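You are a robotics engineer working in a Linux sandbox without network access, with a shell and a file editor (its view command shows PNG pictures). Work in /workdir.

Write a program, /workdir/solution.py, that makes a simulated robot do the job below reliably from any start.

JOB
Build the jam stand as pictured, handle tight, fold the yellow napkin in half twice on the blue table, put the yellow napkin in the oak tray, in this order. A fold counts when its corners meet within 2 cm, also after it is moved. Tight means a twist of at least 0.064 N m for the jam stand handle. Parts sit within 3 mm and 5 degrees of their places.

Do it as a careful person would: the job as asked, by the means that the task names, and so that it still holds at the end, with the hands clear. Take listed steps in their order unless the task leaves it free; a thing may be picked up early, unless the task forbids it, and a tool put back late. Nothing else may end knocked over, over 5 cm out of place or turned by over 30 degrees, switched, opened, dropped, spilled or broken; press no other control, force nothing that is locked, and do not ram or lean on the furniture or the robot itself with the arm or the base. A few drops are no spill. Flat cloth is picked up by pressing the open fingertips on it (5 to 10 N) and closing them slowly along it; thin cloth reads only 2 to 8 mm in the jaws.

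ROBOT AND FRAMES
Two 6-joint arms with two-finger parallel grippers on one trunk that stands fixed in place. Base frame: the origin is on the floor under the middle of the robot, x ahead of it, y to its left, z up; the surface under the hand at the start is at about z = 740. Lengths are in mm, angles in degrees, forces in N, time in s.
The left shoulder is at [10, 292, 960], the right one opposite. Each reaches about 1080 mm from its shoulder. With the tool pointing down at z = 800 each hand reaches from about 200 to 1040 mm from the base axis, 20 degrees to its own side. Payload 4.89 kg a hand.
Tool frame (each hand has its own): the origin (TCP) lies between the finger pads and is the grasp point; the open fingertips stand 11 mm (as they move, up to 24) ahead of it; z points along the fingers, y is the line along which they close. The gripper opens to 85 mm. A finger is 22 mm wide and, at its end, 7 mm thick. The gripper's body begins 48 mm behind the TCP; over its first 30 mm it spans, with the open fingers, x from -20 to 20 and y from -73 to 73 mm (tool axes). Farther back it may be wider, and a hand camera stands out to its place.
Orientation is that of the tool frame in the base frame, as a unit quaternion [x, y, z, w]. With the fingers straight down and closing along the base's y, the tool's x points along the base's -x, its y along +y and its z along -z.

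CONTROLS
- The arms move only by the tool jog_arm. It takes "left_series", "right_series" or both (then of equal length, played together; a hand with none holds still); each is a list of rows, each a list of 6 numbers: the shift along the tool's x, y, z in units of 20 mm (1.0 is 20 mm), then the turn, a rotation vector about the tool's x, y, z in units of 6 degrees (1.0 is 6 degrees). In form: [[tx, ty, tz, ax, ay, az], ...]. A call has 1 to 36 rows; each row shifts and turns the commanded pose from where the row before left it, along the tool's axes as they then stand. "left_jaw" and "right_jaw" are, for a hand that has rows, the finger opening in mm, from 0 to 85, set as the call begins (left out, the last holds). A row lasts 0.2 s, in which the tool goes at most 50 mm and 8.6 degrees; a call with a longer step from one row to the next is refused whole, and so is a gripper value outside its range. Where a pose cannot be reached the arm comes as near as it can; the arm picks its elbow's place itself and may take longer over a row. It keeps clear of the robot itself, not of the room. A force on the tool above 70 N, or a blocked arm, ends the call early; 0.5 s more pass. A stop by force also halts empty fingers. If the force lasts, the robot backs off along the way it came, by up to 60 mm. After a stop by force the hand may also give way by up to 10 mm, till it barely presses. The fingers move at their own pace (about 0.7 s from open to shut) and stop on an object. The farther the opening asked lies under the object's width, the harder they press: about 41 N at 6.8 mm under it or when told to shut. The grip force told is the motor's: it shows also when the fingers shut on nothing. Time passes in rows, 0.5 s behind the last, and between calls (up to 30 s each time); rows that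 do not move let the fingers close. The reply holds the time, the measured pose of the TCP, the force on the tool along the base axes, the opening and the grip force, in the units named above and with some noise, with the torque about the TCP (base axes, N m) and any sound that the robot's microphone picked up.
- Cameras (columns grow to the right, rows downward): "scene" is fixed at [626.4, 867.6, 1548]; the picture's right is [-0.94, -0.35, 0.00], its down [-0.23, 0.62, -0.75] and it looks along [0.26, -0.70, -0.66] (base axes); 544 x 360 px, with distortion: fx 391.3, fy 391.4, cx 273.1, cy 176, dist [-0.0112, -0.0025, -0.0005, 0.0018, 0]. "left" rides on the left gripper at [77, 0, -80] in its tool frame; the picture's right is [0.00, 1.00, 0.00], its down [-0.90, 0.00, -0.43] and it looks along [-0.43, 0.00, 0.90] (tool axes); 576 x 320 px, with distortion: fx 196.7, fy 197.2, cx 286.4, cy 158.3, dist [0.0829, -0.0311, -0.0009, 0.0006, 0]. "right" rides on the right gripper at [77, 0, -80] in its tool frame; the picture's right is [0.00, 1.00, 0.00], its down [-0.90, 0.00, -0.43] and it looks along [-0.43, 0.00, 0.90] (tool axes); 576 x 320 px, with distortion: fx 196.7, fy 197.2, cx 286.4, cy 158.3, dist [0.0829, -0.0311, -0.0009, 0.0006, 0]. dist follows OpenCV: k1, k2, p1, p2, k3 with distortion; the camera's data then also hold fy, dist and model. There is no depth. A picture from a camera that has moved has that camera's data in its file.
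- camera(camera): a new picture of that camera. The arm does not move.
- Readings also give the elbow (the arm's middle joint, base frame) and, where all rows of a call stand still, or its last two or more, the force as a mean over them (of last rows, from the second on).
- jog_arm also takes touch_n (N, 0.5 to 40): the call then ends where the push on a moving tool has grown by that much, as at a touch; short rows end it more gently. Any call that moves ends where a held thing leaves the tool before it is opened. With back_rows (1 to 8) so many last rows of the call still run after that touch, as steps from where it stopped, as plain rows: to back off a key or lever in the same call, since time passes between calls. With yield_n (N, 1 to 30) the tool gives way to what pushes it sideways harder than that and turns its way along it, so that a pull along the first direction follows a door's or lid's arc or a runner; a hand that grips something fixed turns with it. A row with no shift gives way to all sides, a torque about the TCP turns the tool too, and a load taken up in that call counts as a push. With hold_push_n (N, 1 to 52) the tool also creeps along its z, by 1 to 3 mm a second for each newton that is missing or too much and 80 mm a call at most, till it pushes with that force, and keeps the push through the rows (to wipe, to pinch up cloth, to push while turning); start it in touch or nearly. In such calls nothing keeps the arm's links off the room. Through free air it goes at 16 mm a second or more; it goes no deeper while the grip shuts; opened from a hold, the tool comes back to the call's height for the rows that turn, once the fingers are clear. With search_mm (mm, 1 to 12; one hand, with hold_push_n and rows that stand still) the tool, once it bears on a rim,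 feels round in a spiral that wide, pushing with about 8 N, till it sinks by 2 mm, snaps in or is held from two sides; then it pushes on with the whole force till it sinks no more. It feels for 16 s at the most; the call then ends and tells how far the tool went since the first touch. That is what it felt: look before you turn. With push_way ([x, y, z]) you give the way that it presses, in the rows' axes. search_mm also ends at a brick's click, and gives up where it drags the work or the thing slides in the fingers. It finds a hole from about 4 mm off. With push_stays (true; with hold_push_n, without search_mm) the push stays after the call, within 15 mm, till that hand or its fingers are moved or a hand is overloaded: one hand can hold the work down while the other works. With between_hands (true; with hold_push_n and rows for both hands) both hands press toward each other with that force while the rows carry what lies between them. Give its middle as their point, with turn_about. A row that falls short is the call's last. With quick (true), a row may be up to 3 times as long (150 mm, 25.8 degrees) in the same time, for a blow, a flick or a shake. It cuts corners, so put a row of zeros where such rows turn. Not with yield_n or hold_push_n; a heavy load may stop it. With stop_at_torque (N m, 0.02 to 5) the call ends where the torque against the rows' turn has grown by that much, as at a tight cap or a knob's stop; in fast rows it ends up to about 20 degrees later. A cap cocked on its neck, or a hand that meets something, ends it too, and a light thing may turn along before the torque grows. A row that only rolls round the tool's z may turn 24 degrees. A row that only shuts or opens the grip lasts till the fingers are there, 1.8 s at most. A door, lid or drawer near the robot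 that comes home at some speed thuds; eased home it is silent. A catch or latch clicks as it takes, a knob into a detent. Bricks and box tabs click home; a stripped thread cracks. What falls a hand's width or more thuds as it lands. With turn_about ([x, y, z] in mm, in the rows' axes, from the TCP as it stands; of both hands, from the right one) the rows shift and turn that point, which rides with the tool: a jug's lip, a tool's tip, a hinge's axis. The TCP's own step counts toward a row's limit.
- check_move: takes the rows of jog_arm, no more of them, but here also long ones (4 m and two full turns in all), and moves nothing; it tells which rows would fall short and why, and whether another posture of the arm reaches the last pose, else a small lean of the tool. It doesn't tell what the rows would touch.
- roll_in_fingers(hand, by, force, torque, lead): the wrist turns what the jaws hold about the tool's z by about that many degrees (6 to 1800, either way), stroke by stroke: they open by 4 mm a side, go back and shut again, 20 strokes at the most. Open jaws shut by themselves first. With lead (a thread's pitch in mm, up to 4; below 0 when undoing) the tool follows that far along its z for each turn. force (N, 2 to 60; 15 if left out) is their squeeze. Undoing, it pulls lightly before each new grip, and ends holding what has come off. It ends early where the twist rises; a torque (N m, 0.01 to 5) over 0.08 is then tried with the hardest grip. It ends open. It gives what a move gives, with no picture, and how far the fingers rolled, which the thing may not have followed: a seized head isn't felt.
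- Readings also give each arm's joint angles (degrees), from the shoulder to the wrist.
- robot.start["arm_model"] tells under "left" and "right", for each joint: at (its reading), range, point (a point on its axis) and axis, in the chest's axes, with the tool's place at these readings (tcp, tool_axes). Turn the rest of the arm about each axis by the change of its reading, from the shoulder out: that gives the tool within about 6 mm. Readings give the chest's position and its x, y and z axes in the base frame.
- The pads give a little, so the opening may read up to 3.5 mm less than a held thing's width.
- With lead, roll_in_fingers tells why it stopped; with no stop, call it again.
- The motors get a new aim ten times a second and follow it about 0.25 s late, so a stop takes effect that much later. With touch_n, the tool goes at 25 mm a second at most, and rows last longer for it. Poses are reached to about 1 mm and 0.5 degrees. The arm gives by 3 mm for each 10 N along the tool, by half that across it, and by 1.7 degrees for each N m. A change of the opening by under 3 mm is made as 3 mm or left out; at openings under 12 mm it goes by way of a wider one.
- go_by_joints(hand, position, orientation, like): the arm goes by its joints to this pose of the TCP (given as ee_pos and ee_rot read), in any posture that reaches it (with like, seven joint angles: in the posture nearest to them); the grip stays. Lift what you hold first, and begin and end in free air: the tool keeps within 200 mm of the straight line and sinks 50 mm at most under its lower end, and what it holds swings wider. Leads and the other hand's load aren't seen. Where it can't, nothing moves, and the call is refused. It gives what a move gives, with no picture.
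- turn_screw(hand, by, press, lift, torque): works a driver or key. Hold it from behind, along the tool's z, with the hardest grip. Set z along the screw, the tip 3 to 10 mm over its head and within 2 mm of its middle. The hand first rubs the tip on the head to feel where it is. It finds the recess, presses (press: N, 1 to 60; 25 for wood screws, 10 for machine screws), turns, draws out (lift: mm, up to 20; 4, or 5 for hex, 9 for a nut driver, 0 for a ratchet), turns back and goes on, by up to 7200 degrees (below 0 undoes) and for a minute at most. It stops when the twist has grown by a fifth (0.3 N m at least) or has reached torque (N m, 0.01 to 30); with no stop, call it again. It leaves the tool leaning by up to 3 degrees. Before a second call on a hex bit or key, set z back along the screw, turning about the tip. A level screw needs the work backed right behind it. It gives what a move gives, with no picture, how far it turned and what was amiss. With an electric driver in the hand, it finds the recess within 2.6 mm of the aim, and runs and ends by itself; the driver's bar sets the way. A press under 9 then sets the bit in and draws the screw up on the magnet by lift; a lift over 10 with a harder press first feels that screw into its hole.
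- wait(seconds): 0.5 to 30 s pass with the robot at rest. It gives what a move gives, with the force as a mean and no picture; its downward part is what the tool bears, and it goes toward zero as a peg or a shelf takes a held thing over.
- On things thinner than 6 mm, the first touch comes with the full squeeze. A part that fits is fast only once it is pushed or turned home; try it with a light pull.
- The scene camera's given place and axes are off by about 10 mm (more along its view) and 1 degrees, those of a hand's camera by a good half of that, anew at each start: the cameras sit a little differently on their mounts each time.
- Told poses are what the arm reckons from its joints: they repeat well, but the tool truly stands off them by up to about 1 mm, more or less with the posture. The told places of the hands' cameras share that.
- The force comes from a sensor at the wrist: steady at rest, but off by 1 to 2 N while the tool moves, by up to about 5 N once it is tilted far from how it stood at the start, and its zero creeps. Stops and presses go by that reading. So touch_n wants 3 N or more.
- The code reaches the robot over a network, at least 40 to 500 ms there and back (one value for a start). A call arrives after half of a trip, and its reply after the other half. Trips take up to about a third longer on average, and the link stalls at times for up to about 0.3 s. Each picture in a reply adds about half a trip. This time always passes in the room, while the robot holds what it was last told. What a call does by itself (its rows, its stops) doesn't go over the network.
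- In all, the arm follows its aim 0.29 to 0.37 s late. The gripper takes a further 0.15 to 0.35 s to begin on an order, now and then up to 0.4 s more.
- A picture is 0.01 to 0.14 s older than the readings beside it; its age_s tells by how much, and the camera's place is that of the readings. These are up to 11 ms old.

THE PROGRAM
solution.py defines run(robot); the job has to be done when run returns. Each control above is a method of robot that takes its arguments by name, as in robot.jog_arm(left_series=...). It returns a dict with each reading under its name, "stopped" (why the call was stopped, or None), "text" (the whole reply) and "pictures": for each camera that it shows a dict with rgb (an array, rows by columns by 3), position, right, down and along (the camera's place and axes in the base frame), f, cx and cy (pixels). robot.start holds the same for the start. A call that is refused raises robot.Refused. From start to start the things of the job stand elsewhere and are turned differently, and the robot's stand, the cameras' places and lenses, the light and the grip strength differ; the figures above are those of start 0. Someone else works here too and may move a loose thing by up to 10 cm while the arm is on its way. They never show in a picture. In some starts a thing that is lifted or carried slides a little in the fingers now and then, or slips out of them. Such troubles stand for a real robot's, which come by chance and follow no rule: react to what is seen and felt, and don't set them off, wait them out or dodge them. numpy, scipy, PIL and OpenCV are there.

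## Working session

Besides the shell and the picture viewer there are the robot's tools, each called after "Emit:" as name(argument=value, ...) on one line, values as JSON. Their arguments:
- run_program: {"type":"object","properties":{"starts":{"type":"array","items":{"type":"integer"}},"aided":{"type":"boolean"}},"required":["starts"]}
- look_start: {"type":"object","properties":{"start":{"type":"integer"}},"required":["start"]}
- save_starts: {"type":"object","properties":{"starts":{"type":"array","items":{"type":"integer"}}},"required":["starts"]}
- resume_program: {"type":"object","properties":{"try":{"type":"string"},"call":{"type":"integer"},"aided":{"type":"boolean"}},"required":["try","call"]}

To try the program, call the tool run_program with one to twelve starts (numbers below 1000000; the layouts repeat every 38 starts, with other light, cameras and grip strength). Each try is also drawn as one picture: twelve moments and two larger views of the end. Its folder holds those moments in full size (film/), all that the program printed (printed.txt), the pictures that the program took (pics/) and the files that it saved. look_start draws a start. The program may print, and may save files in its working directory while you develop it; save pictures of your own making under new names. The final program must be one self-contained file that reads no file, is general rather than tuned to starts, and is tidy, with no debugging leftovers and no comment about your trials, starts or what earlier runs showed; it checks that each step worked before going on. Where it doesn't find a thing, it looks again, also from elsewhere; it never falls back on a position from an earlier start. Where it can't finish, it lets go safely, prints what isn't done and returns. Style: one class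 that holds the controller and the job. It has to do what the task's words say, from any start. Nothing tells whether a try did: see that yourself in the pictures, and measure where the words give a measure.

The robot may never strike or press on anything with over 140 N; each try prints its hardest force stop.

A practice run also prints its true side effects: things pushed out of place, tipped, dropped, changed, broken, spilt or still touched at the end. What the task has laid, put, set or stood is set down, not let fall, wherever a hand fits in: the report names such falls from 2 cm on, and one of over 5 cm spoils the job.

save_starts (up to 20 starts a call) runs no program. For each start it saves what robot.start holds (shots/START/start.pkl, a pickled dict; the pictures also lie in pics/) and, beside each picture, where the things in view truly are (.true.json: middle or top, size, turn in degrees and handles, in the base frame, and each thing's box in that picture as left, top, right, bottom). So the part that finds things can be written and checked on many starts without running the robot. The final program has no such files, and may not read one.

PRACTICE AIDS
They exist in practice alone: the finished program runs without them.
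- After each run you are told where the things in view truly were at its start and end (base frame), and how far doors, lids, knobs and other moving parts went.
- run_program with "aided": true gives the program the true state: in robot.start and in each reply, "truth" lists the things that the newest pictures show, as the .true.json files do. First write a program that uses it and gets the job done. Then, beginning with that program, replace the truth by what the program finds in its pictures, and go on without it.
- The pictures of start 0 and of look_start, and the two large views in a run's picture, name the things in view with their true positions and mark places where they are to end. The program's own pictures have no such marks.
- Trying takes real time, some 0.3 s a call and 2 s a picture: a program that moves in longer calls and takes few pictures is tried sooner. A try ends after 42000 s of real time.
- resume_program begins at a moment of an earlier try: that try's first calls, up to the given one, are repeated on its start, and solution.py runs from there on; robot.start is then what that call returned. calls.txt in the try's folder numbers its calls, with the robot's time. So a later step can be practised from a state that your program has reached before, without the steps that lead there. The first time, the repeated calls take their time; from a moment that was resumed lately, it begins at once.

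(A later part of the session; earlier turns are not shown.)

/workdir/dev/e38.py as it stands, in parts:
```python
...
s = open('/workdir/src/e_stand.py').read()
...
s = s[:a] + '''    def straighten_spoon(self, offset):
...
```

```bash
cd /workdir; sed -n 420,820p solution.py
```

```text
            seen &= (rays @ view.axes[:, 2]) * np.linalg.norm(rays, axis=2) / -rays[..., 2] < 520
            tops.append((cv2.GaussianBlur(top, (0, 0), 1.5), seen))
        for i, j in np.mgrid[33:408:24, 33:408:24].reshape(2, -1).T:
            wide = np.s_[i - half - search:i + half + search + 1, j - half - search:j + half + search + 1]
            showing = [k for k, (_, seen) in enumerate(tops) if seen[wide].all()]
            if len(showing) < 3:
                continue
            patch, row = tops[showing[0]][0][i - half:i + half + 1, j - half:j + half + 1], np.zeros((len(views), 3))
            if patch.std() < 0.08:
                continue
            for k in showing:
                score = cv2.matchTemplate(tops[k][0][wide], patch, cv2.TM_CCOEFF_NORMED)
                a, b = np.unravel_index(score.argmax(), score.shape)
                if score[a, b] > 0.8 and min(a, b) > 0 and max(a, b) < 2 * search:
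                    fine = [(c[0] - c[2]) / (2 * (c[0] - 2 * c[1] + c[2]))
                            for c in (score[a - 1:a + 2, b], score[a, b - 1:b + 2])]
                    point = points[i, j] + np.r_[np.add((a, b), fine) - search, 0]
                    row[k] = unit((point - views[k].eye) @ views[k].axes)
            if row.any(1).sum() >= 3:
                rows.append(row)
        return np.array(rows)

    def solve_mounting(self, views, centre):
        """The camera's error at which the sightings of all views meet, or None if they don't."""
        def misses(error):
            for view in views:
                self.mount(view, error)
            eyes = np.array([view.eye for view in views])
            rays = np.einsum('kab,nkb->nka', np.array([view.axes for view in views]), sightings)
            across = (np.eye(3) - rays[..., None] * rays[..., None, :]) * used[..., None, None]
            meet = np.linalg.solve(across.sum(1), np.einsum('nkab,kb->na', across, eyes)[..., None])[..., 0]
            return np.einsum('nkab,nkb->nka', across, meet[:, None] - eyes)[used], np.median(meet[:, 2])

        def dissent(error):
            for view in views:
                self.mount(view, error)
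            share, count = self.from_above(views, 'cloth', self.grid(centre, 260, z, 6))
            return (share * (1 - share) * count).sum()

        z, tilts = TABLE + 1, np.arange(-3.75, 4, 0.75)
        error = min((np.array([0, 0, 0, a, b, 0]) for a in tilts for b in tilts), key=dissent)
        dissent(error)
        for search in (13, 5, 3):
            sightings = self.sightings(views, centre, z, search)
            if len(sightings) < 15:
                return None
            used = sightings.any(2)
            error = least_squares(lambda e: np.r_[misses(e)[0].ravel(), e / [6, 6, 6, 0.6, 0.6, 0.6]],
                                  error, loss='soft_l1', f_scale=0.5).x
            miss, z = misses(error)
        return error if np.median(np.linalg.norm(miss, axis=1)) < 0.4 and abs(z - TABLE) < 5 else None

    # ---- Moving ----

    def pose(self, hand):
        return np.array(self.reply[hand + '_ee_pos']), Rotation.from_quat(self.reply[hand + '_ee_rot']).as_matrix()

    def width(self, hand):
        return self.reply[hand + '_width']

    def wrench(self, hand):
        return np.array([self.reply[hand + '_force'], self.reply[hand + '_torque']])

    @staticmethod
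    def tip(opening):
        """How far the fingertips stand ahead of the TCP."""
        return np.interp(opening, [0, 20, 40, 60, 85], [24.5, 24, 22.5, 19, 11])

    def by_tips(self, point, R, opening=0):
        """The pose that puts the middle between the fingertips at a point."""
        return np.asarray(point, float) - self.tip(opening) * R[:, 2], R

    def send(self, control, hands, **arguments):
        """Calls a control and notes the poses from which the next rows start: those measured, less the arm's give."""
        try:
            self.reply = control(**arguments)
        except self.robot.Refused as refusal:
            raise self.Hitch(str(refusal))
        pressing = self.reply['stopped'] or 'touch_n' in arguments or 'hold_push_n' in arguments
        for hand in hands:
            p, R = self.pose(hand)
            load, way = (self.wrench(hand) - self.idle_wrench[hand])[0], p - self.aim[hand][0]
            if not pressing and (np.linalg.norm(load) < 6 or np.linalg.norm(way) > 20):
                self.idle_wrench[hand] = self.wrench(hand)
            force, torque = self.wrench(hand) - self.idle_wrench[hand]
            self.aim[hand] = p - R @ (force @ R * GIVE), turn_by(-TWIST_GIVE * torque) @ R

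    def jog(self, rows, jaw, **options):
        """Plays rows. Tells whether a touch that was asked for ended them; any other stop is a hitch."""
        for hand in rows:
            if jaw is not None:
                options[hand + '_jaw'] = jaw
        for first in range(0, max(map(len, rows.values())), 36):
            series = {hand + '_series': rows[hand][first:first + 36] for hand in rows}
            self.send(self.robot.jog_arm, rows, **series, **options)
            stop = self.reply['stopped']
            if stop and 'touch_n' in options and 'changed by as much' in stop:
                return True
            if stop:
                raise self.Hitch(stop)
        return False

    def move(self, ways, jaw=None, step=40.0, pause=0, **options):
        """Moves hands together along straight lines through their lists of poses, pausing so many rows at each."""
        rows, now = {hand: [] for hand in ways}, dict(self.aim)
        for poses in zip(*ways.values()):
            legs = {}
            for hand, (p, R) in zip(ways, poses):
                start, S = now[hand]
                now[hand] = np.asarray(p, float), S if R is None else R
                legs[hand] = S, now[hand][0] - start, Rotation.from_matrix(S.T @ now[hand][1]).as_rotvec(degrees=True)
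            count = 1 + int(max(max(np.linalg.norm(shift) / step, np.linalg.norm(turn) / 8)
                                for _, shift, turn in legs.values()))
            for hand, (S, shift, turn) in legs.items():
                for k in range(count):
                    R = S @ turn_by(turn * k / count)
                    rows[hand].append((np.r_[shift @ R / 20, turn / 6] / count).tolist())
                rows[hand] += [STILL] * pause
        if self.jog({hand: rows[hand] + [STILL] * (not pause) for hand in ways}, jaw, **options):
            return True
        for hand in ways:
            p, R = self.pose(hand)
            if np.linalg.norm(p - now[hand][0]) > 10 or askew(R, now[hand][1]) > 6:
                raise self.Hitch(f'the {hand} hand did not get to its aim')
        return False

    def go(self, hand, p, R=None, **options):
        return self.move({hand: [(p, R)]}, **options)

    def stay(self, hands, jaw=None, rows=3, **options):
        self.jog({hand: [STILL] * rows for hand in hands}, jaw, **options)

    def joints(self, hand, p, R):
        """The six angles with which an arm takes a pose in its usual posture, or None."""
        model, joints = self.robot.start['arm_model'][hand], [0, 1, 3, 4, 5, 6]
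        chest = np.array(self.robot.start['chest axes']).T
        p, R = (p - np.array(self.robot.start['chest position'])) @ chest, chest.T @ R
        home = np.array(model['at'])[joints]
        angles = home + (0, 0, 0, 0, 0, np.degrees(np.arctan2(R[0, 1] + R[1, 0], R[1, 1] - R[0, 0])))
        for _ in range(60):
            turn, shift, points, axes = np.eye(3), np.zeros(3), [], []
            for k, angle in zip(joints, angles - home):
                point, joint = np.array(model['point'][k]), spin(model['axis'][k], angle)
                points.append(turn @ point + shift)
                axes.append(turn @ unit(model['axis'][k]))
                turn, shift = turn @ joint, shift + turn @ (point - joint @ point)
            tcp, tool = turn @ model['tcp'] + shift, turn @ np.array(model['tool_axes']).T
            error = np.r_[(p - tcp) / 200, Rotation.from_matrix(R @ tool.T).as_rotvec()]
            if abs(error).max() < 2e-3:
                return np.r_[angles[:5], wrap(angles[5], 360)]
            rates = np.vstack([np.cross(axes, tcp - points).T / 200, np.transpose(axes)])
            change = rates.T @ np.linalg.solve(rates @ rates.T + 1e-3 * np.eye(6), error)
            angles += np.degrees(change * min(1, 0.4 / abs(change).max()))
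            angles[2] = max(angles[2], 2)
        return None

    def reaches(self, hand, p, R, bend=15):
        """Whether an arm can take a pose with its elbow still bent and its wrist clear of its stops."""
        angles = self.joints(hand, p, R)
        return (angles is not None and angles[2] > bend
                and -60 < angles[3] < 268 and 20 < angles[4] < 160 and abs(angles[5]) < 168)

    def room(self, poses, opening, but=None):
        """For each pose, the least gap between the hand, with what it holds, and the things on the table."""
        half, tip = opening / 2, self.tip(opening)
        finger = [(half + 2, tip - 9, 10), (half + 9, -8, 12), (half + 12, -30, 15), (half / 2 + 32, -55, 20)]
        wrist = [(0, 0, -68, 20), (0, 0, -100, 42), (0, 0, -135, 45), (0, 0, -190, 45), (80, 0, -95, 30)]
        balls = np.array([(0, side * y, z, radius) for side in (1, -1) for y, z, radius in finger] + wrist)
        if self.held:
            corners = np.vstack(self.held_bodies(np.zeros(3), np.eye(3)))[::3]
            balls = np.vstack([balls, np.c_[corners, np.zeros(len(corners))]])
        posts = [(0, 0, 0, 0)]
        for name, place in self.things():
            if but is None or apart(place, but) > 8:
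                for body in SHAPES[name].bodies:
                    low, high = body.min(0), body.max(0)
                    radius = (high - low)[:2].min() / 2
                    posts += [np.r_[shifted(place, np.r_[at, high[2]])[:3], radius]
                              for at in np.linspace(low[:2] + radius, high[:2] - radius, 5)]
        posts = np.array(posts)
        gaps = np.array([p + balls[:, :3] @ R.T for p, R in poses])[:, :, None] - posts[:, :3]
        aside = np.maximum(np.linalg.norm(gaps[..., :2], axis=3) - posts[:, 3], 0)
        return (np.hypot(aside, np.maximum(gaps[..., 2], 0)) - balls[:, 3, None]).min((1, 2))

    def drawn_in(self, hand, p, R, bend):
        """A position, or a nearer one if that is beyond the arm's reach."""
        nearer = (p - (back, 0, 0) for back in range(0, 120, 12))
        return next((point for point in nearer if self.reaches(hand, point, R, bend)), p)

    def raised(self, hand, p, R, z):
        return p if p[2] >= z else self.drawn_in(hand, np.r_[p[:2], z], R, 10)

    def route(self, p, R, opening):
        """The lowest way of the right hand to a pose that passes everything: up, across or round, and down."""
        start, S = self.aim['right']
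        roll, last = self.reply['right_joint angles'][6], self.joints('right', p, R)
        turns = [S, R]
        if last is not None and abs(last[5] - roll) > 140:
            turns.insert(1, rz(last[0] - (roll + last[5]) / 2) @ DOWN)
        blend = Slerp(np.linspace(0, 1, len(turns)), Rotation.from_matrix(turns))(np.linspace(0, 1, 26)).as_matrix()
        last_gap = np.clip(self.room([(p, R)], opening)[0] - 3, 5, 20)
        for z in np.arange(min(start[2], p[2], 1000), 1020, 12):
            a, b = self.raised('right', start, S, z), self.raised('right', p, R, z)
            halfway = self.drawn_in('right', (a + b) / 2, blend[13], 10 + askew(S, R) / 8)
            for detour in (0, 0.25, -0.25, 0.45, -0.45) if self.held else (0,):
                middle = halfway + detour * np.cross(UP, b - a)
                way = np.linspace([a, middle], [middle, b], 13, axis=1).reshape(-1, 3)
                gaps = np.minimum(last_gap + np.linalg.norm(way - p, axis=1) / 4, 20)
                if (self.room(zip(way, blend), opening) > gaps).all() and (
                        not detour or (middle[:2] > (660, -540)).all() and self.reaches('right', middle, blend[13])):
                    return [(a, S), (middle, blend[13]), (b, R), (p, R)]
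        return [(a, S), (halfway, blend[13]), (b, R), (p, R)]

    def travel(self, p, R, jaw=None):
        way = self.route(p, R, max(self.width('right'), jaw or 0))
        self.move({'right': way}, jaw, *((30, 2) if self.held else (40, 1)))

    def overlook(self, hand, point, distance, roll=0):
        """A pose whose camera has a point in the middle of the part of its picture that the fingers leave free."""
        for lean in range(-8, 40, 4):
            R = rx(roll) @ ry(-lean) @ DOWN
            p = np.asarray(point[:3], float) - R @ (CAMERA + distance * ry(-8)[:, 2])
            if self.reaches(hand, p, R, 25):
                break
        return p, R

    def park(self, hand):
        return [(np.array([580, SIDE[hand] * 330, 1040]), DOWN)]

    # ---- Knowing where things are ----

    def calibrate(self, hand):
        """Finds how a hand's camera truly sits, from six views of the napkin's check."""
        side, other = SIDE[hand], HANDS[hand == 'left']
        self.move({other: self.park(other), hand: [((740, side * 60, 1000), DOWN)]}, jaw=85)
        for _ in range(3):
            views = [self.look(hand)]
            napkin = self.cloth(views, (830, 0))
            if napkin is None:
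                self.go(hand, self.aim[hand][0] + (0, side * 150, 0))
                continue
            for offset, yaw, pitch in (((-115, 30, 120), 0, -25), ((-45, 70, 130), 75, -10), ((-85, 90, 180), 75, 15),
                                       ((-105, 50, 120), 0, 15), ((-75, 10, 140), -75, 25)):
                self.go(hand, napkin.centre + np.multiply(offset, (1, side, 1)), rz(-side * yaw) @ ry(pitch) @ DOWN)
                views.append(self.look(hand))
            self.go(hand, napkin.centre + (-95, side * 60, 260), DOWN)
            error = self.solve_mounting(views, napkin.centre)
            if error is not None:
                self.mounting[hand] = error
                return views
        raise self.Hitch(f'the {hand} camera could not be calibrated on the napkin')

    def things(self):
        """Shapes and places of all parts that are known to be on the table."""
        return [thing for name, places in self.loose.items() for place in places
                for thing in [(name, place)] + self.riding(name, place)]

    def riding(self, name, place):
        return [(rider, shifted(place, offset)) for rider, offset in self.riders.get(name, ())]

    def lacking(self, part):
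        """How many parts of a kind are neither known to be in a seat nor to be loose on the table."""
        seated = [name for riders in self.riders.values() for name, _ in riders]
        return PARTS[part] - seated.count(part) - sum(len(self.loose[form]) for form in FORMS[part])

    def held_bodies(self, p, R):
        return [p + (self.held.foot + body @ self.held.axes.T) @ R.T for body in SHAPES[self.held.name].bodies]

    def refine(self, view, name, guess, **options):
        """Fits a thing in a view, minding whatever may stand in front of it."""
        level = guess[2] + SHAPES[name].level
        others = [(other, place) for other, places in self.loose.items() if other != name for place in places]
        others += [rider for other, place in others + [(name, guess)] for rider in self.riding(other, place)]
        hidden = [body for other, place in others if other != name or apart(place, guess) > 12
                  for body in self.placed(SHAPES[other].bodies, place) if body[:, 2].max() > level + 8]
        if self.held:
            hidden += self.held_bodies(*self.pose('right'))
        guesses = [guess]
        if name.startswith('lying'):
            guesses = [shifted(guess, (slide, 0, 0)) + (0, 0, 0, turn) for turn in (0, 180) for slide in (0, -8, 8)]
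        elif name == 'spoon':
            guesses = [guess + (0, 0, 0, turn) for turn in range(0, 360, 45)]
        fits = [self.fit(view, name, start, hidden, **options) for start in guesses]
        place, sight, match = max(fits, key=lambda found: found[2])
        if name in ('lying marmalade', 'lying raspberry'):
            place[3] += 180 * self.foot_first(view, name, place)
        place[3] = wrap(place[3], SHAPES[name].period or 360)
        return place, sight, match

    def foot_first(self, view, name, place):
        """Whether a lying pot is the other way round: the empty glass above its jam shows by a faint tint."""
        this, other = (self.cover(view, self.placed(SHAPES[name].bodies, place + (0, 0, 0, turn))) & view.free
                       for turn in (0, 180))
        tints = [np.median(np.r_[view.contrasts['tint'][end], 0]) for end in (this & ~other, other & ~this)]
        return tints[1] > tints[0]

    def search(self, view, name, centre, reach):
        """The things of a shape that a view shows clearly: how clearly, the shape and the place."""
        found, least = [], 0.55 if name == 'base' and self.riders['base'] else 1
        for guess, score in self.candidates(view, name, np.asarray(centre), reach):
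            place, sight, match = self.refine(view, name, guess)
            if sight > 0.5 * least and match > 0.6 and score * match > 0.45 * least:
                found.append((score * match, name, place))
        return sorted(found, key=lambda thing: -thing[0])

    def note_seated(self, view, carrier, seat):
        """Counts a part as being in a seat of the base or the block if a view shows it there."""
        name, due = seat[0], shifted(self.loose[carrier][0], seat[1])
        place, sight, match = self.refine(view, name, due, play=(10, 10, 0, 10))
        clear, near = (0.42, 6) if name in ('handle', 'spoon') else (0.68, 4.5)
        if sight > 0.3 and match > clear and apart(place, due) < near:
            self.riders[carrier].append(seat)

    def find_more(self, view, part, centre):
        """Looks for what is lacking of a kind of part, in its seats and then on the table."""
        for carrier, seats in SEATS.items():
            for seat in seats:
                if seat[0] == part and self.lacking(part) and self.loose[carrier] and seat not in self.riders[carrier]:
                    self.note_seated(view, carrier, seat)
        found = [thing for form in FORMS[part] if self.lacking(part) for thing in self.search(view, form, centre, 290)]
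        for _, form, place in sorted(found, key=lambda thing: -thing[0]):
            if self.lacking(part) and all(part not in other or apart(place, at) > 35 for other, at in self.things()):
                self.loose[form].append(place)

    def survey(self, first):
        """Looks over the parts, from one lookout after another, until each is found where it now is."""
        for x, y in LOOKOUTS[first:] + LOOKOUTS[:first]:
            self.travel(*self.overlook('right', (x, y, TABLE), 360), jaw=85)
            view = self.look('right')
            for name, places in self.loose.items():
                fits = [(old,) + self.refine(view, name, old) for old in places]
                places[:] = [old if sight < 0.5 else new for old, new, sight, match in fits
                             if sight < 0.3 or match > 0.55]
            for part in filter(self.lacking, PARTS):
                self.find_more(view, part, (x + 60, y))
            if not any(map(self.lacking, PARTS)):
                return
        raise self.Hitch('not found: ' + ', '.join(filter(self.lacking, PARTS)))

    def confirm(self, name, index=0, view=None):
        """Takes a close look at a loose thing just before acting on it.

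        Too little of the base is in sight from close by to follow it, so its place is only checked and corrected.
        """
        old, view = self.loose[name][index], view or self.look('right')
        if name == 'base':
            place, sight, match = self.refine(view, name, old, play=(6, 6, 0, 3), reach=3)
            there = match > 0.62 and apart(place, old) < 4
            place = old + wrap(place - old, 180) * sight / (sight + 0.5)
        else:
            place, sight, match = self.refine(view, name, old)
            there = match > 0.5
        if sight < 0.08 or not there:
            raise self.Hitch(f'the {name} is no longer where it was')
        self.loose[name][index] = place
        return place

    def stance(self, carrier, offset):
        """Looks straight down on the spoon in a hole: its slant, and the angle by which its bowl is turned."""
        due = shifted(self.loose[carrier][0], offset)
        camera = CAMERA + self.mounting['right'][:3] @ CAMERA_AXES * (1, 1, 0)
        poses = [(due[:3] + 226 * UP - R @ camera, R) for R in (rz(due[3] + yaw) @ DOWN for yaw in (0, 45, 90))]
        self.travel(*next((pose for pose in poses if self.reaches('right', *pose)), poses[-1]), jaw=85)
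        view = self.look('right')
        due = shifted(self.confirm(carrier, view=view), offset)
        place = self.bowl(view, due, 'glow' if carrier == 'base' else 'tint')
        turned, lean = wrap(place[3] - due[3], 360), np.degrees(apart(place, due) / SHAPES['spoon'].level)
        return spin(np.cross(UP, (place - due)[:3]), lean) if lean > 2.4 else np.eye(3), turned * (abs(turned) > 3.5)
    # ---- Taking and setting parts ----

    def grip(self, name, foot, axes, width, source):
        """Shuts the right hand on a part and notes how the part sits in it."""
        self.stay(['right'], jaw=max(width - 11, 0))
        if abs(self.width('right') - width) > 3:
            raise self.Hitch(f'the {name} is not in the jaws')
        p, R = self.pose('right')
        self.held = SimpleNamespace(name=name, foot=(foot - p) @ R * (1, 0, 1), axes=R.T @ axes,
                                    width=width, source=source, taken=(p, R))
        if source != 'block':
            self.loose[source].sort(key=lambda place: apart(place, p))
            del self.loose[source][0]

    def check_held(self):
        if abs(self.width('right') - self.held.width) > 3.5:
            raise self.Hitch(f'the {self.held.name} has slipped out')

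    def release(self):
        """Opens the right hand and draws it back from the part."""
        held, self.held = self.held, None
        self.stay(['right'], jaw=held.width + 14)
        p, R = self.aim['right']
        self.go('right', p - 60 * (R[:, 2] if R[2, 2] > -0.8 else -UP), step=20)

    def take_standing(self, name, yaws, source, offset=(0, 0, 0), slant=np.eye(3)):
        """Takes a standing part from above, with whichever of the yaws leaves the hand most room."""
        height, opening, width = GRIPS[name]
        index = int(np.argmin([place[0] for place in self.loose[source]]))
        before = shifted(self.loose[source][index], offset)
        grip = before[:3] + height * slant[:, 2]
        for lean in range(0, 40, 3):
            tool = ry(-lean) @ DOWN
```

```bash
cd /workdir; sed -n 820,1090p solution.py
```

```text
            tool = ry(-lean) @ DOWN
            choices = [slant @ rz(yaw) for yaw in yaws
                       if self.reaches('right', np.r_[grip[:2], max(960, grip[2] + 150)], slant @ rz(yaw) @ tool, 8)]
            if choices:
                break
        else:
            raise self.Hitch(f'the {name} is out of reach')
        room = self.room([(grip, axes @ tool) for axes in choices], opening, but=before)
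        axes = choices[np.argmax(np.minimum(room, 14) - np.arange(len(choices)) / 10)]
        self.travel(grip + 60 * UP, axes @ tool, jaw=opening)
        place = shifted(self.confirm(source, index), offset)
        axes = rz(wrap(place[3] - before[3], 180)) @ axes
        self.come_down(place[:3] + (height + lean / 6) * axes[:, 2], axes @ tool, opening)
        self.grip(name, place[:3], axes, width, source)
        self.go('right', self.aim['right'][0] + 22 * axes[:, 2], step=8)

    def come_down(self, p, R, opening):
        """Lowers the open right hand round a standing part."""
        if self.move({'right': [(p + 52 * UP, R), (p, R)]}, opening, step=5, touch_n=6):
            raise self.Hitch('the fingers met something on their way down')

    def lying_grip(self, name, place):
        """The best way to take a lying part. It is direct if the part can be stood up in that grip."""
        part, plans = LYING[name], []
        along = rz(place[3]) @ ry(-part.slope)[:, 0]
        point = place[:3] + part.height * UP + (part.grip - part.middle) * along
        indirect = [(pitch, flip) for pitch in (63, 76, 90, 104, 117) for flip in (0, 180)]
        for roll in range(-44, 45, 2):
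            down = spin(along, roll) @ unit(along * along[2] - UP)
            axes = np.c_[down, np.cross(along, down), along]
            for pitch, flip in [(part.pitch, 0)] + indirect:
                R, direct = axes @ ry(-pitch) @ DOWN @ rz(flip), (pitch, flip) == (part.pitch, 0)
                if direct:
                    cost = abs(roll) + 40 * (abs(roll) > 26)
                else:
                    cost = abs(roll) + 22 + abs(pitch - 90) / 3 + askew(R, self.aim['right'][1]) / 20
                plans.append(SimpleNamespace(point=point, R=R, axes=axes, roll=roll, direct=direct, cost=cost))
        room = np.min([self.room([(point - back * plan.R[:, 2], plan.R) for plan in plans], part.width + 11, but=place)
                       for back in (15, 55, 95)], 0)
        for k in np.argsort([plan.cost for plan in plans] + 8 * np.maximum(4 - room, 0)):
            if all(self.reaches('right', point - back * plans[k].R[:, 2], plans[k].R, 12) for back in (15, 95)):
                return plans[k]
        raise self.Hitch(f'the {name} is out of reach')

    def take_lying(self, name):
        """Takes a lying part so that it can be stood up. Where that can't be done as it lies,
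        lays it down anew, nearer by and across the arm, and tells so by returning False."""
        source, part = 'lying ' + name, LYING[name]
        plan = self.lying_grip(name, self.loose[source][0])
        for _ in range(3):
            self.travel(plan.point - 95 * plan.R[:, 2], plan.R, jaw=max(60, part.width + 20))
            plan = self.lying_grip(name, self.confirm(source))
            if askew(plan.R, self.aim['right'][1]) < 25:
                break
        else:
            raise self.Hitch(f'the {name} does not lie still')
        point, R, axes = plan.point, plan.R, plan.axes
        self.move({'right': [(point - 85 * R[:, 2], R), (point - (40 + part.width / 2) * R[:, 2], R)]},
                  jaw=1.1 * part.width + 10, step=15)
        self.go('right', point - 8 * R[:, 2], R, step=2.5, touch_n=4)
        if abs(plan.roll) > 14:
            self.stay(['right'], jaw=part.width + 4)
            self.go('right', point - 8 * R[:, 2], R, step=2, touch_n=3)
        p, R = self.pose('right')
        x, z = np.linalg.solve(np.array([UP, axes[:, 2]]) @ R[:, ::2], [point[2] - p[2], (point - p) @ axes[:, 2]])
        if z > self.tip(part.width) + 2:
            raise self.Hitch(f'the fingers did not get round the {name}')
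        turn = wrap(-90 - self.loose[source][0][3], 360)
        self.grip(name, p + R @ (x, 0, z) - part.grip * axes[:, 2], R @ plan.R.T @ axes, part.width, source)
        self.go('right', p - 50 * R[:, 2], R, step=15)
        if not plan.direct:
            self.put_aside([rz(turn + more) @ R for more in (0, -30, 30, -60, 60, -90, 90, 180)])
        return plan.direct

    def put_aside(self, turns):
        """Sets the held part down where the table is free, with the hand in the first of some turns that will do."""
        spots = []
        for rank, R in enumerate(turns):
            z = TABLE - np.vstack(self.held_bodies(np.zeros(3), R))[:, 2].min()
            next_grip = R @ self.held.axes @ ry(-LYING[self.held.name].pitch) @ DOWN
            points = np.mgrid[740:1010:20, -540:-200:25, z:z + 1].reshape(3, -1).T
            rooms = np.min([self.room([(p, S) for p in points], self.held.width + 14) for S in (R, next_grip)], 0)
            spots += [(min(room, 22) - apart(p, self.aim['right'][0]) / 25 - 6 * rank, p, R, next_grip)
                      for p, room in zip(points, rooms)]
        p, R = next(((p, R) for _, p, R, S in sorted(spots, key=lambda spot: -spot[0])
                     if self.reaches('right', p + 40 * UP, R)
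                     and self.reaches('right', p - 60 * S[:, 2] - (25, 0, 0), S)), self.held.taken)
        self.travel(p + 25 * UP, R)
        if self.touch_down(p, R, 18, 10) > 8:
            raise self.Hitch(f'the {self.held.name} does not come down on its foot')
        self.release()

    def holding_at(self, place, yaw):
        """The pose of the right hand that stands the held part upright at a place."""
        R = rz(yaw) @ self.held.axes.T
        return place[:3] - R @ self.held.foot, R

    def bring(self, offset, yaw, hover):
        """Carries the held part to above its seat, looks at the base again and gives the pose that seats it."""
        self.check_held()
        for _ in range(2):
            base = self.loose['base'][0]
            p, R = self.holding_at(shifted(base, offset), base[3] + yaw)
            self.travel(p + hover, R)
            self.check_held()
            try:
                base = self.confirm('base')
                return self.holding_at(shifted(base, offset), base[3] + yaw)
            except self.Hitch:
                self.find_base_again()
        raise self.Hitch('the base does not stay in its place')

    def find_base_again(self):
        """Looks for the base from higher up, with the held part out of the way."""
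        old = self.loose['base'][0]
        p, R = self.aim['right']
        self.go('right', self.raised('right', p, R, 1000))
        for shift in ((110, 0), (110, -100), (110, 100), (190, 0)):
            self.travel(np.r_[old[:2] + shift, 1020], DOWN)
            found = self.search(self.look('right'), 'base', old, 150)
            if found:
                self.loose['base'] = [found[0][2]]
                return
        raise self.Hitch('the base is not found')

    def touch_down(self, p, R, above, below):
        """Lowers the right hand past a pose until it bears on something. Tells how far above the pose that is."""
        start = self.aim['right'][0]
        self.move({'right': [(np.r_[start[:2], max(start[2], p[2] + above)], None), (p + above * UP, R)]}, step=12)
        self.go('right', p - below * UP, R, step=2, touch_n=5)
        self.check_held()
        return self.pose('right')[0][2] - p[2]

    @staticmethod
    def likeliest(pokes, depth):
        """Where a seat most likely is, from the spots at which a part came down and the heights at which it stopped.

        A part drops in within less than a millimetre of its seat's middle, and dips a little within about two.
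        """
        spots = np.mgrid[-8:8.1:0.2, -8:8.1:0.2].transpose(1, 2, 0)
        belief, rim = (1 + (spots ** 2).sum(2) / 5) ** -2.5, max(0.9 * depth, pokes[:, 2].max())
        for poke in pokes:
            off = np.linalg.norm(spots - poke[:2], axis=2)
            enters, dips = (1 / (1 + np.exp((off - reach) / blur)) for reach, blur in ((0.7, 0.12), (1.9, 0.35)))
            if poke[2] < rim - 0.78 * depth:
                belief *= enters + 0.001
            else:
                belief *= (1 - 0.95 * enters) * (dips + 0.02 if poke[2] < rim - 1 else 1 - 0.75 * dips)
        return spots.reshape(-1, 2)[gaussian_filter(belief, 2.5).argmax()]

    def seat(self, p, R):
        """Lowers the held part into its seat, feeling round for that as long as it lands on the rim.

        Tells how far above the given pose it has come to rest.
        """
        depth, foot = DEPTHS[self.held.name], p + R @ self.held.foot
        spot, above, pokes = np.zeros(2), depth + 8, np.zeros((0, 3))
        for _ in range(18):
            height = self.touch_down(p + np.r_[spot, 0], R, above, 8)
            at, S = self.pose('right')
            slid = height - pokes[:, 2].max(initial=-depth)
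            if slid > 2.5 and height - slid > 0.8 * depth and len(pokes) > 1:
                pokes[:, 2] += slid
            pokes = np.vstack([pokes, np.r_[(at + S @ self.held.foot - foot)[:2], height]])
            if height < max(0.45 * depth, pokes[:, 2].max() - 0.78 * depth):
                return height
            spot = self.likeliest(pokes, depth)
            above = max(pokes[:, 2].max() + 2.5, pokes[:, 2].min() + depth * (pokes[:, 2].min() < 0.75 * depth) + 1.5)
        raise self.Hitch(f'the {self.held.name} does not go into its seat')

    def put_back(self):
        """Sets down what the right hand still holds, where it was taken."""
        if self.held and abs(self.width('right') - self.held.width) < 3.5:
            p, R = self.held.taken
            self.travel(p + 30 * UP, R)
            if self.held.source == 'block':
                self.seat(p, R)
            else:
                self.touch_down(p, R, 22, 6)
            self.release()

    def withdraw(self, hand):
        """Lets go of whatever a hand touches, and takes it up and away."""
        self.stay([hand], jaw=min(self.width(hand) + 14, 85))
        p, R = self.aim[hand]
        p = p - 40 * R[:, 2] + 10 * UP
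        with suppress(self.Hitch):
            self.move({hand: [(p, R), (self.raised(hand, p, R, 1000), R)]}, step=25)
        p, R = self.park(hand)[0]
        self.send(self.robot.go_by_joints, [hand], hand=hand, position=p.tolist(),
                  orientation=Rotation.from_matrix(R).as_quat().tolist(),
                  like=list(self.robot.start[hand + '_joint angles']))

    def recover(self):
        """Frees both hands after a hitch and forgets where the loose parts were."""
        with suppress(self.Hitch):
            self.put_back()
        self.held = None
        for hand in HANDS:
            if np.linalg.norm(self.aim[hand][0] - self.park(hand)[0][0]) > 10:
                with suppress(self.Hitch):
                    self.withdraw(hand)
        self.loose = {form: [] for form in self.loose}

    # ---- The jam stand ----

    def stand_handle(self):
        """Stands the handle on the start of the stud's thread."""
        if self.take_lying('handle'):
            p, R = self.bring((0, 0, BASE_TOP + THREAD), 5 - self.loose['base'][0][3], (-12, 0, 32))
            error = self.touch_down(p + (0, 14, -THREAD), R, 14, 12)
            if self.seat(p + error * UP, R) < -THREAD / 2:
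                raise self.Hitch('the handle has come down beside its stud')
            self.release()
            self.riders['base'].append(SEATS['base'][0])

    def tighten_handle(self):
        """Screws the handle down by its knob while the left hand holds the base."""
        base = self.loose['base'][0]
        self.travel(base[:3] + 215 * UP, rz(30) @ DOWN, jaw=85)
        base = self.confirm('base')
        R = rz(-55) @ ry(-40) @ DOWN @ rz(-90)
        spot, via = shifted(base, (0, 50, RECESS_FLOOR))[:3], ((600, 60, 980), rz(20) @ DOWN)
        self.move({'left': [via, self.by_tips(spot + 90 * UP - 50 * R[:, 2], R), self.by_tips(spot + 22 * UP, R)]},
                  jaw=0)
        self.go('left', *self.by_tips(spot - 5 * UP, R), step=3, touch_n=4)
        self.stay(['left'], hold_push_n=12, push_stays=True, push_way=(-UP @ R).tolist())
        self.go('right', base[:3] + (BASE_TOP + THREAD + KNOB_AT - 3) * UP, jaw=45, step=20)
        self.stay(['right'], jaw=25)
        if self.width('right') < 26:
            self.riders['base'].clear()
            raise self.Hitch('the handle is not standing on its stud')
        for _ in range(2):
            self.send(self.robot.roll_in_fingers, ['right'], hand='right', by=1440, force=15, torque=0.1, lead=1.0)
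            if self.reply['stopped']:
                break
        if 'rose to the torque' not in (self.reply['stopped'] or ''):
            raise self.Hitch('the handle does not get tight')
        self.tight = True
        self.go('right', self.aim['right'][0] + 60 * UP, jaw=50, step=20)
        p = self.aim['left'][0]
        self.move({'left': [(p + 40 * UP, R), (p + 90 * UP - 50 * R[:, 2], R), via] + self.park('left')})

    def fit_part(self, name, offset):
        """Takes a pot, a lid or a spoon and sets it into its seat. A pot that has fallen over is only stood up."""
        if name == 'spoon' and self.riders['block']:
            yaw, rider = 0, min(self.riders['block'])
            slant, turned = self.stance('block', rider[1])
            self.take_standing(name, [self.loose['block'][0][3] + wrap(turned, 180)], 'block', rider[1], slant)
            self.riders['block'].remove(rider)
        elif name == 'spoon':
            yaw = -self.loose['base'][0][3]
            if offset[0] > 0:
                raise self.Hitch('a fallen spoon can not be brought into the far hole')
            if not self.take_lying(name):
                return
        elif self.loose[name]:
            yaw = -90 * np.sign(offset[1])
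            self.take_standing(name, yaw / 6 * np.array([3, 4, 2, 5, 1, 6, 0, -1, -2, -3, -4, -5, -6]), name)
        else:
            if self.take_lying(name):
                self.put_aside([rz(yaw) @ self.held.axes.T for yaw in (0, -25, 25)])
            return
        self.seat(*self.bring(offset, yaw, (DEPTHS[name] + 22) * UP))
        self.release()
        self.note_seated(self.look('right'), 'base', (name, offset))

    def straighten_spoon(self, offset):
        """Turns a seated spoon in its hole until its bowl is in line with the base.

        The bowl is taken by its faces, at its very top, where the shut fingers can pass the knob of the handle.
```

```bash
cd /workdir; sed -n 1090,1340p solution.py
```

```text
        The bowl is taken by its faces, at its very top, where the shut fingers can pass the knob of the handle.
        """
        for _ in range(4):
            off = self.stance('base', offset)[1]
            if not off:
                return
            top = shifted(self.loose['base'][0], np.add(offset, (2 * np.sign(offset[0]), 0, 129)))
            last = -90 * np.sign(off)
            p, R = top[:3], rz(top[3] + np.clip(last + off, -35, 35)) @ DOWN
            self.travel(p + 60 * UP, R, jaw=40)
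            self.come_down(p, R, 40)
            self.stay(['right'], jaw=0)
            self.go('right', p, rz(top[3] + last) @ DOWN)
            self.stay(['right'], jaw=14)
            self.go('right', p + 60 * UP, step=20)
        raise self.Hitch('a spoon can not be set in line with the base')

    def build_stand(self):
        """Looks at the parts and does the next step of the leaflet, until every part is seen in its seat."""
        self.calibrate('right')
        hitches = 0
        for _ in range(32):
            try:
                self.survey(first=max(hitches - 1, 0))
                empty = [seat for seat in SEATS['base'] if seat not in self.riders['base']]
                if not empty:
                    for _, offset in SEATS['base'][-2:]:
                        self.straighten_spoon(offset)
                    return
                if empty[0][0] == 'handle':
                    self.stand_handle()
                elif not self.tight:
                    self.tighten_handle()
                else:
                    self.fit_part(*empty[0])
                hitches = 0
            except self.Hitch:
                hitches += 1
                if hitches == len(LOOKOUTS):
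                    raise
                self.recover()
        raise self.Hitch('its parts do not come together')

    # ---- The napkin ----

    def find_table_edge(self, views):
        """The x of the table's near edge, from the views that were taken above the table."""
        points = self.grid((600, self.napkin.centre[1]), 150, TABLE, 0.5)[:, ::20]
        edges = []
        for view in views:
            blue, seen = self.sample(view, view.colours['table'], points)
            rise = gaussian_filter1d(blue, 4, axis=0, order=1)
            found = [points[i, j, 0] for j, i in enumerate(rise[:450].argmax(0))
                     if seen[max(i - 12, 0):i + 12, j].all() and rise[i, j] > 0.05]
            if len(found) > 8 and view.eye[0] > np.median(found) + 10:
                edges.append(np.median(found))
        if not edges:
            raise self.Hitch('the edge of the table is not found')
        return np.median(edges)

    def look_at_napkin(self, hand, centre, z=TABLE + 2):
        """The folded napkin, seen from above; from a second place too if it is not all in sight."""
        views = []
        for shift, distance in (((0, 0, 0), 300), ((60, 40 * SIDE[hand], 0), 330)):
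            self.go(hand, *self.overlook(hand, np.r_[centre[:2], TABLE] + shift, distance), jaw=85)
            views.append(self.look(hand))
            napkin = self.cloth(views, centre, z)
            if napkin is not None and napkin.whole:
                break
        if napkin is None:
            raise self.Hitch('the napkin is not found')
        return napkin

    def hems(self, napkin, point, yaw):
        """How far from a point the napkin's right and left hem are, along a line that is turned by yaw from y."""
        along, across = ((napkin.points - point[:2]) @ rz(yaw)[:2, :2]).T if napkin else np.zeros((2, 0))
        near = across[abs(along) < 10]
        if len(near) < 200:
            raise self.Hitch('the napkin is not where it should be')
        low, high = np.percentile(near, [2, 98])
        return low - (high - low) / 48, high + (high - low) / 48

    def pinch_up(self, points, turns):
        """Pinches flat cloth with each hand: gathers it while pressing on it, then shuts on it firmly."""
        hands = HANDS
        for force in (8, 10, 10):
            self.move({hand: [self.by_tips(points[hand] + height * UP, turns[hand], PINCH) for height in (70, 4)]
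                       for hand in hands}, jaw=PINCH, step=30)
            self.stay(hands, rows=4, hold_push_n=force)
            self.stay(hands, jaw=7, rows=4, hold_push_n=force)
            self.stay(hands, jaw=0, rows=2)
            self.move({hand: [self.by_tips(points[hand] + 16 * UP, turns[hand])] for hand in hands}, step=8)
            hands = [hand for hand in hands if self.width(hand) < 0.8]
            if not hands:
                return
        raise self.Hitch('the napkin can not be pinched up')

    def take_at_edge(self, y, R, least):
        """Shuts the left hand, from below and above, on all the layers that hang over the table's edge.

        The lower finger first feels for the side of the table, so that it can come up close beside it.
        """
        def lower_tip(x, z):
            return self.by_tips(np.array([x, y, TABLE + z]) + 31 * np.sign(R[2, 1]) * R[:, 1], R, 62)

        rim = self.table_edge - 11 * abs(R[0, 0])
        way = [lower_tip(rim - 57, 18), lower_tip(rim - 42, -23), lower_tip(rim - 5, -23)]
        self.move({'left': way}, jaw=62, step=30)
        if self.go('left', *lower_tip(rim + 5, -23), step=1.5, touch_n=3):
            rim = (self.pose('left')[0] - lower_tip(0, -23)[0])[0]
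        for gap in (EDGE_GAP, 1):
            self.move({'left': [lower_tip(rim - gap, -23), lower_tip(rim - gap, -14)]})
            self.go('left', *self.by_tips((rim - gap, y, TABLE + 3), R), jaw=0, step=4)
            self.stay(['left'], rows=1)
            if self.width('left') >= least:
                return
            self.stay(['left'], jaw=30)
            self.move({'left': [lower_tip(rim - 57, 18), lower_tip(rim - 42, -23)]}, jaw=62, step=30)
        raise self.Hitch('the corners of the napkin are not all in the jaws')

    def fold_once(self):
        """Lifts the napkin by its middle line and lays it down doubled, its corners just over the table's edge."""
        views = self.calibrate('left')
        self.napkin = self.cloth(views, self.aim['left'][0])
        self.table_edge = self.find_table_edge(views)
        turns = {hand: rz(-SIDE[hand] * 90) @ DOWN for hand in HANDS}

        def both(x, y, z, yaw=0, tilt=0):
            return {hand: self.by_tips((x, y, TABLE + z) + SIDE[hand] * half * rz(yaw)[:, 1],
                                       rz(yaw) @ ry(tilt) @ turns[hand]) for hand in HANDS}

        for _ in range(3):
            napkin, half = self.napkin, self.napkin.size[1] / 2 - INSET
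            self.move({hand: [both(*napkin.centre[:2], 190, napkin.yaw)[hand]] for hand in HANDS}, jaw=85)
            views = [self.look(hand) for hand in HANDS]
            self.napkin = self.cloth(views, napkin.centre)
            if self.napkin is None:
                raise self.Hitch('the napkin is not found')
            if apart(self.napkin.centre, napkin.centre) < 5 and abs(self.napkin.yaw - napkin.yaw) < 1.2:
                break
        else:
            raise self.Hitch('the napkin does not lie still')
        centre, yaw = (self.napkin.centre + napkin.centre) / 2, napkin.yaw
        edge, hang = self.table_edge, napkin.size[0] / 2 - GATHER
        left, right = (self.hems(self.cloth([view], centre), centre, yaw)[side] for view, side in zip(views, (1, 0)))
        (x, y, _), half = centre + (left + right) / 2 * rz(yaw)[:, 1], (left - right) / 2 - PINCH_INSET
        self.pinch_up({hand: np.array([x, y, TABLE]) + SIDE[hand] * half * rz(yaw)[:, 1] for hand in HANDS},
                      {hand: rz(yaw) @ turns[hand] for hand in HANDS})
        crest = edge - OVERHANG + hang
        for way, step in (([(x, y, hang + 25, yaw), (edge - 27, y, hang + 25)], 25),
                          ([(edge - 27, y, hang - 66), (edge + 23, y, hang - 81, 0, 7), (crest - 76, y, 44, 0, 20),
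                            (crest, y, 9, 0, 25)], 15)):
            self.move({hand: [both(*stop)[hand] for stop in way] for hand in HANDS}, step=step)
            if min(map(self.width, HANDS)) < 0.8:
                raise self.Hitch('the napkin has slipped out')
        self.crest = np.array([[crest, y - half], [crest, y + half]])
        self.stay(['left'], jaw=25)
        p, R = self.aim['left']
        self.move({'left': [(p - 25 * R[:, 2] + 10 * UP, R), (p + 90 * UP, R)]}, step=30)
        self.napkin = self.look_at_napkin('left', (edge + 80, y + 60))
        if self.napkin.size.min() > 0.62 * napkin.size[0]:
            raise self.Hitch('the napkin does not lie doubled')

    def fold_again(self):
        """Turns the right half over onto the left: the left hand leads its corners, the right hand its crease."""
        right, left = self.hems(self.napkin, (self.table_edge + 16, 0), 0)
        start, span, width = right + INSET, left - right - 2 * INSET + 4, self.crest[1, 1] - self.crest[0, 1] - 2
        level, upright = ry(-70) @ rz(-90) @ DOWN, rz(90) @ DOWN
        self.move({'left': [((640, right + 280, 880), ry(-30) @ rz(-60) @ DOWN),
                            ((560, right + 210, 830), ry(-60) @ rz(-90) @ DOWN)]}, jaw=62)
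        self.take_at_edge(start, level, 0.8)
        ways = {hand: [] for hand in HANDS}
        for k in range(1, 17):
            angle = 180 * k / 16
            done, bulge = k / 32 + (1 - np.cos(np.radians(angle))) / 4, np.sin(np.radians(angle))
            z = TABLE + min(200 * np.sqrt(done * (1 - done)) if done < 0.5 else 100, 0.6 * (1 - done) * span)
            corners = self.table_edge - 2 + 2 * done, start + span * done, z + 3 + 11 * done
            crease = np.r_[self.crest[0] + (-10 * min(1, k / 3) - 17 * bulge, width * done), z + 9 + 14 * bulge]
            lean = spin((1, -1, 0), 12 * done) @ ry(25 * max(0, 1 - k / 5))
            ways['left'].append(self.by_tips(corners, level @ rz(-angle)))
            ways['right'].append(self.by_tips(crease, lean @ rz(-angle) @ upright))
        self.move(ways, step=20)
        for hand, opening, way in (('left', 14, ((-35, 0, 0), (-50, 0, 60))),
                                   ('right', 22, ((0, 0, 30), (-40, -60, 100)))):
            self.stay([hand], jaw=opening)
            self.move({hand: [(self.aim[hand][0] + shift, None) for shift in way]}, step=15)
        self.napkin = self.look_at_napkin('right', (self.table_edge + 80, left - 110))
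        if self.napkin.size.max() > 0.65 * (left - right):
            raise self.Hitch('the napkin does not lie in quarters')

    def find_tray(self):
        """The tray as the right hand sees it from the side, where it is out of the left hand's way."""
        for x, y, roll in ((850, 400, 42), (950, 400, 42), (750, 400, 42), (850, 300, 32)):
            self.go('right', *self.overlook('right', (x, y, TABLE), 560, roll), jaw=85)
            found = self.search(self.look('right'), 'tray', (x, y), 250)
            if found:
                return found[0][2]
        raise self.Hitch('the tray is not found')

    def lay_in_tray(self):
        """Takes all four corners together, draws the napkin over the rim and lays it out in the tray.

        The fingers point along the leading hem until that is over the rim, so that it hangs high and stays flat.
        """
        y = self.hems(self.napkin, (self.table_edge + 16, 0), 0)[1] - 2 - INSET
        R = self.aim['left'][1]
        self.find_tray()
        self.go('left', (530, y, 820), R, jaw=50)
        self.take_at_edge(y, R, 2.3)
        raised, start = ry(-45) @ rz(90) @ DOWN, np.array([self.table_edge, y, TABLE])
        self.move({'left': [self.by_tips(start + (-6, 4, 28), raised),
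                            self.by_tips(start + (45, 55, 66), rz(-30) @ raised)]}, step=15)
        tray = self.find_tray()
        corner, way_in, yaw = shifted(tray, (68, 58, 5))[:3], rz(45 + tray[3])[:, 0], tray[3]
        turns = [ry(-lean) @ rz(yaw) @ DOWN for lean in range(0, 45, 2)]
        R = next((R for R in turns if self.reaches('left', corner + 32 * UP, R, 38)), turns[-1])
        stops = (170, 85, rz(yaw) @ rx(-40) @ DOWN), (90, 30, R), (0, 8, R)
        self.move({'left': [self.by_tips(corner - back * way_in + z * UP, S) for back, z, S in stops]}, step=15)
        self.go('left', *self.by_tips(corner + 11 * UP, R, 14), jaw=14)
        self.stay(['left'], rows=2)
        self.move({'left': [self.by_tips(corner + shift - 30 * R[:, 2], R, 20)
                            for shift in (11 * UP + 8 * way_in, 90 * UP)]}, step=15)
        self.move({'right': self.park('right')})
        self.napkin = self.look_at_napkin('left', tray, TABLE + 8)
        if apart(self.napkin.centre, tray) > 50 or self.napkin.size.max() > 240:
            raise self.Hitch('the napkin does not lie folded inside the tray')
        self.move({'left': self.park('left')})

    # ---- The whole job ----

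    def do(self):
        steps = {'building the jam stand': self.build_stand, 'the first fold': self.fold_once,
                 'the second fold': self.fold_again, 'laying the napkin in the tray': self.lay_in_tray}
        for done, step in enumerate(steps.values()):
            try:
                step()
            except self.Hitch as hitch:
                self.recover()
                print(f'Not done: {", ".join(list(steps)[done:])} ({hitch}).')
                return
        print('The jam stand is built, and the napkin lies folded in the tray.')

def run(robot):
    Job(robot).do()
```

```bash
cd /workdir; cp solution.py /tmp/solution_041.py
python - <<'E'
import re
p='src/e_stand.py'; s=open(p).read()
if not s.startswith('\n'): open(p,'w').write('\n'+s)
p='src/z_end.py'; s=open(p).read()
open(p,'w').write('\n\n'+s.lstrip('\n'))
E
dev/build.sh final; diff /tmp/solution_041.py solution.py
python - <<'E'
import ast
a=ast.dump(ast.parse(open('/tmp/solution_041.py').read())); b=ast.dump(ast.parse(open('/workdir/solution.py').read()))
print('same code:',a==b)
print('longest line', max(len(l) for l in open('/workdir/solution.py').read().splitlines()))
E
grep -n "open(\|truth\|pickle\|imwrite\|print(" solution.py
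```

```text
1335 solution.py
787a788
> 
1330a1332
> 
same code: True
longest line 120
1329:                print(f'Not done: {", ".join(list(steps)[done:])} ({hitch}).')
1331:        print('The jam stand is built, and the napkin lies folded in the tray.')
```

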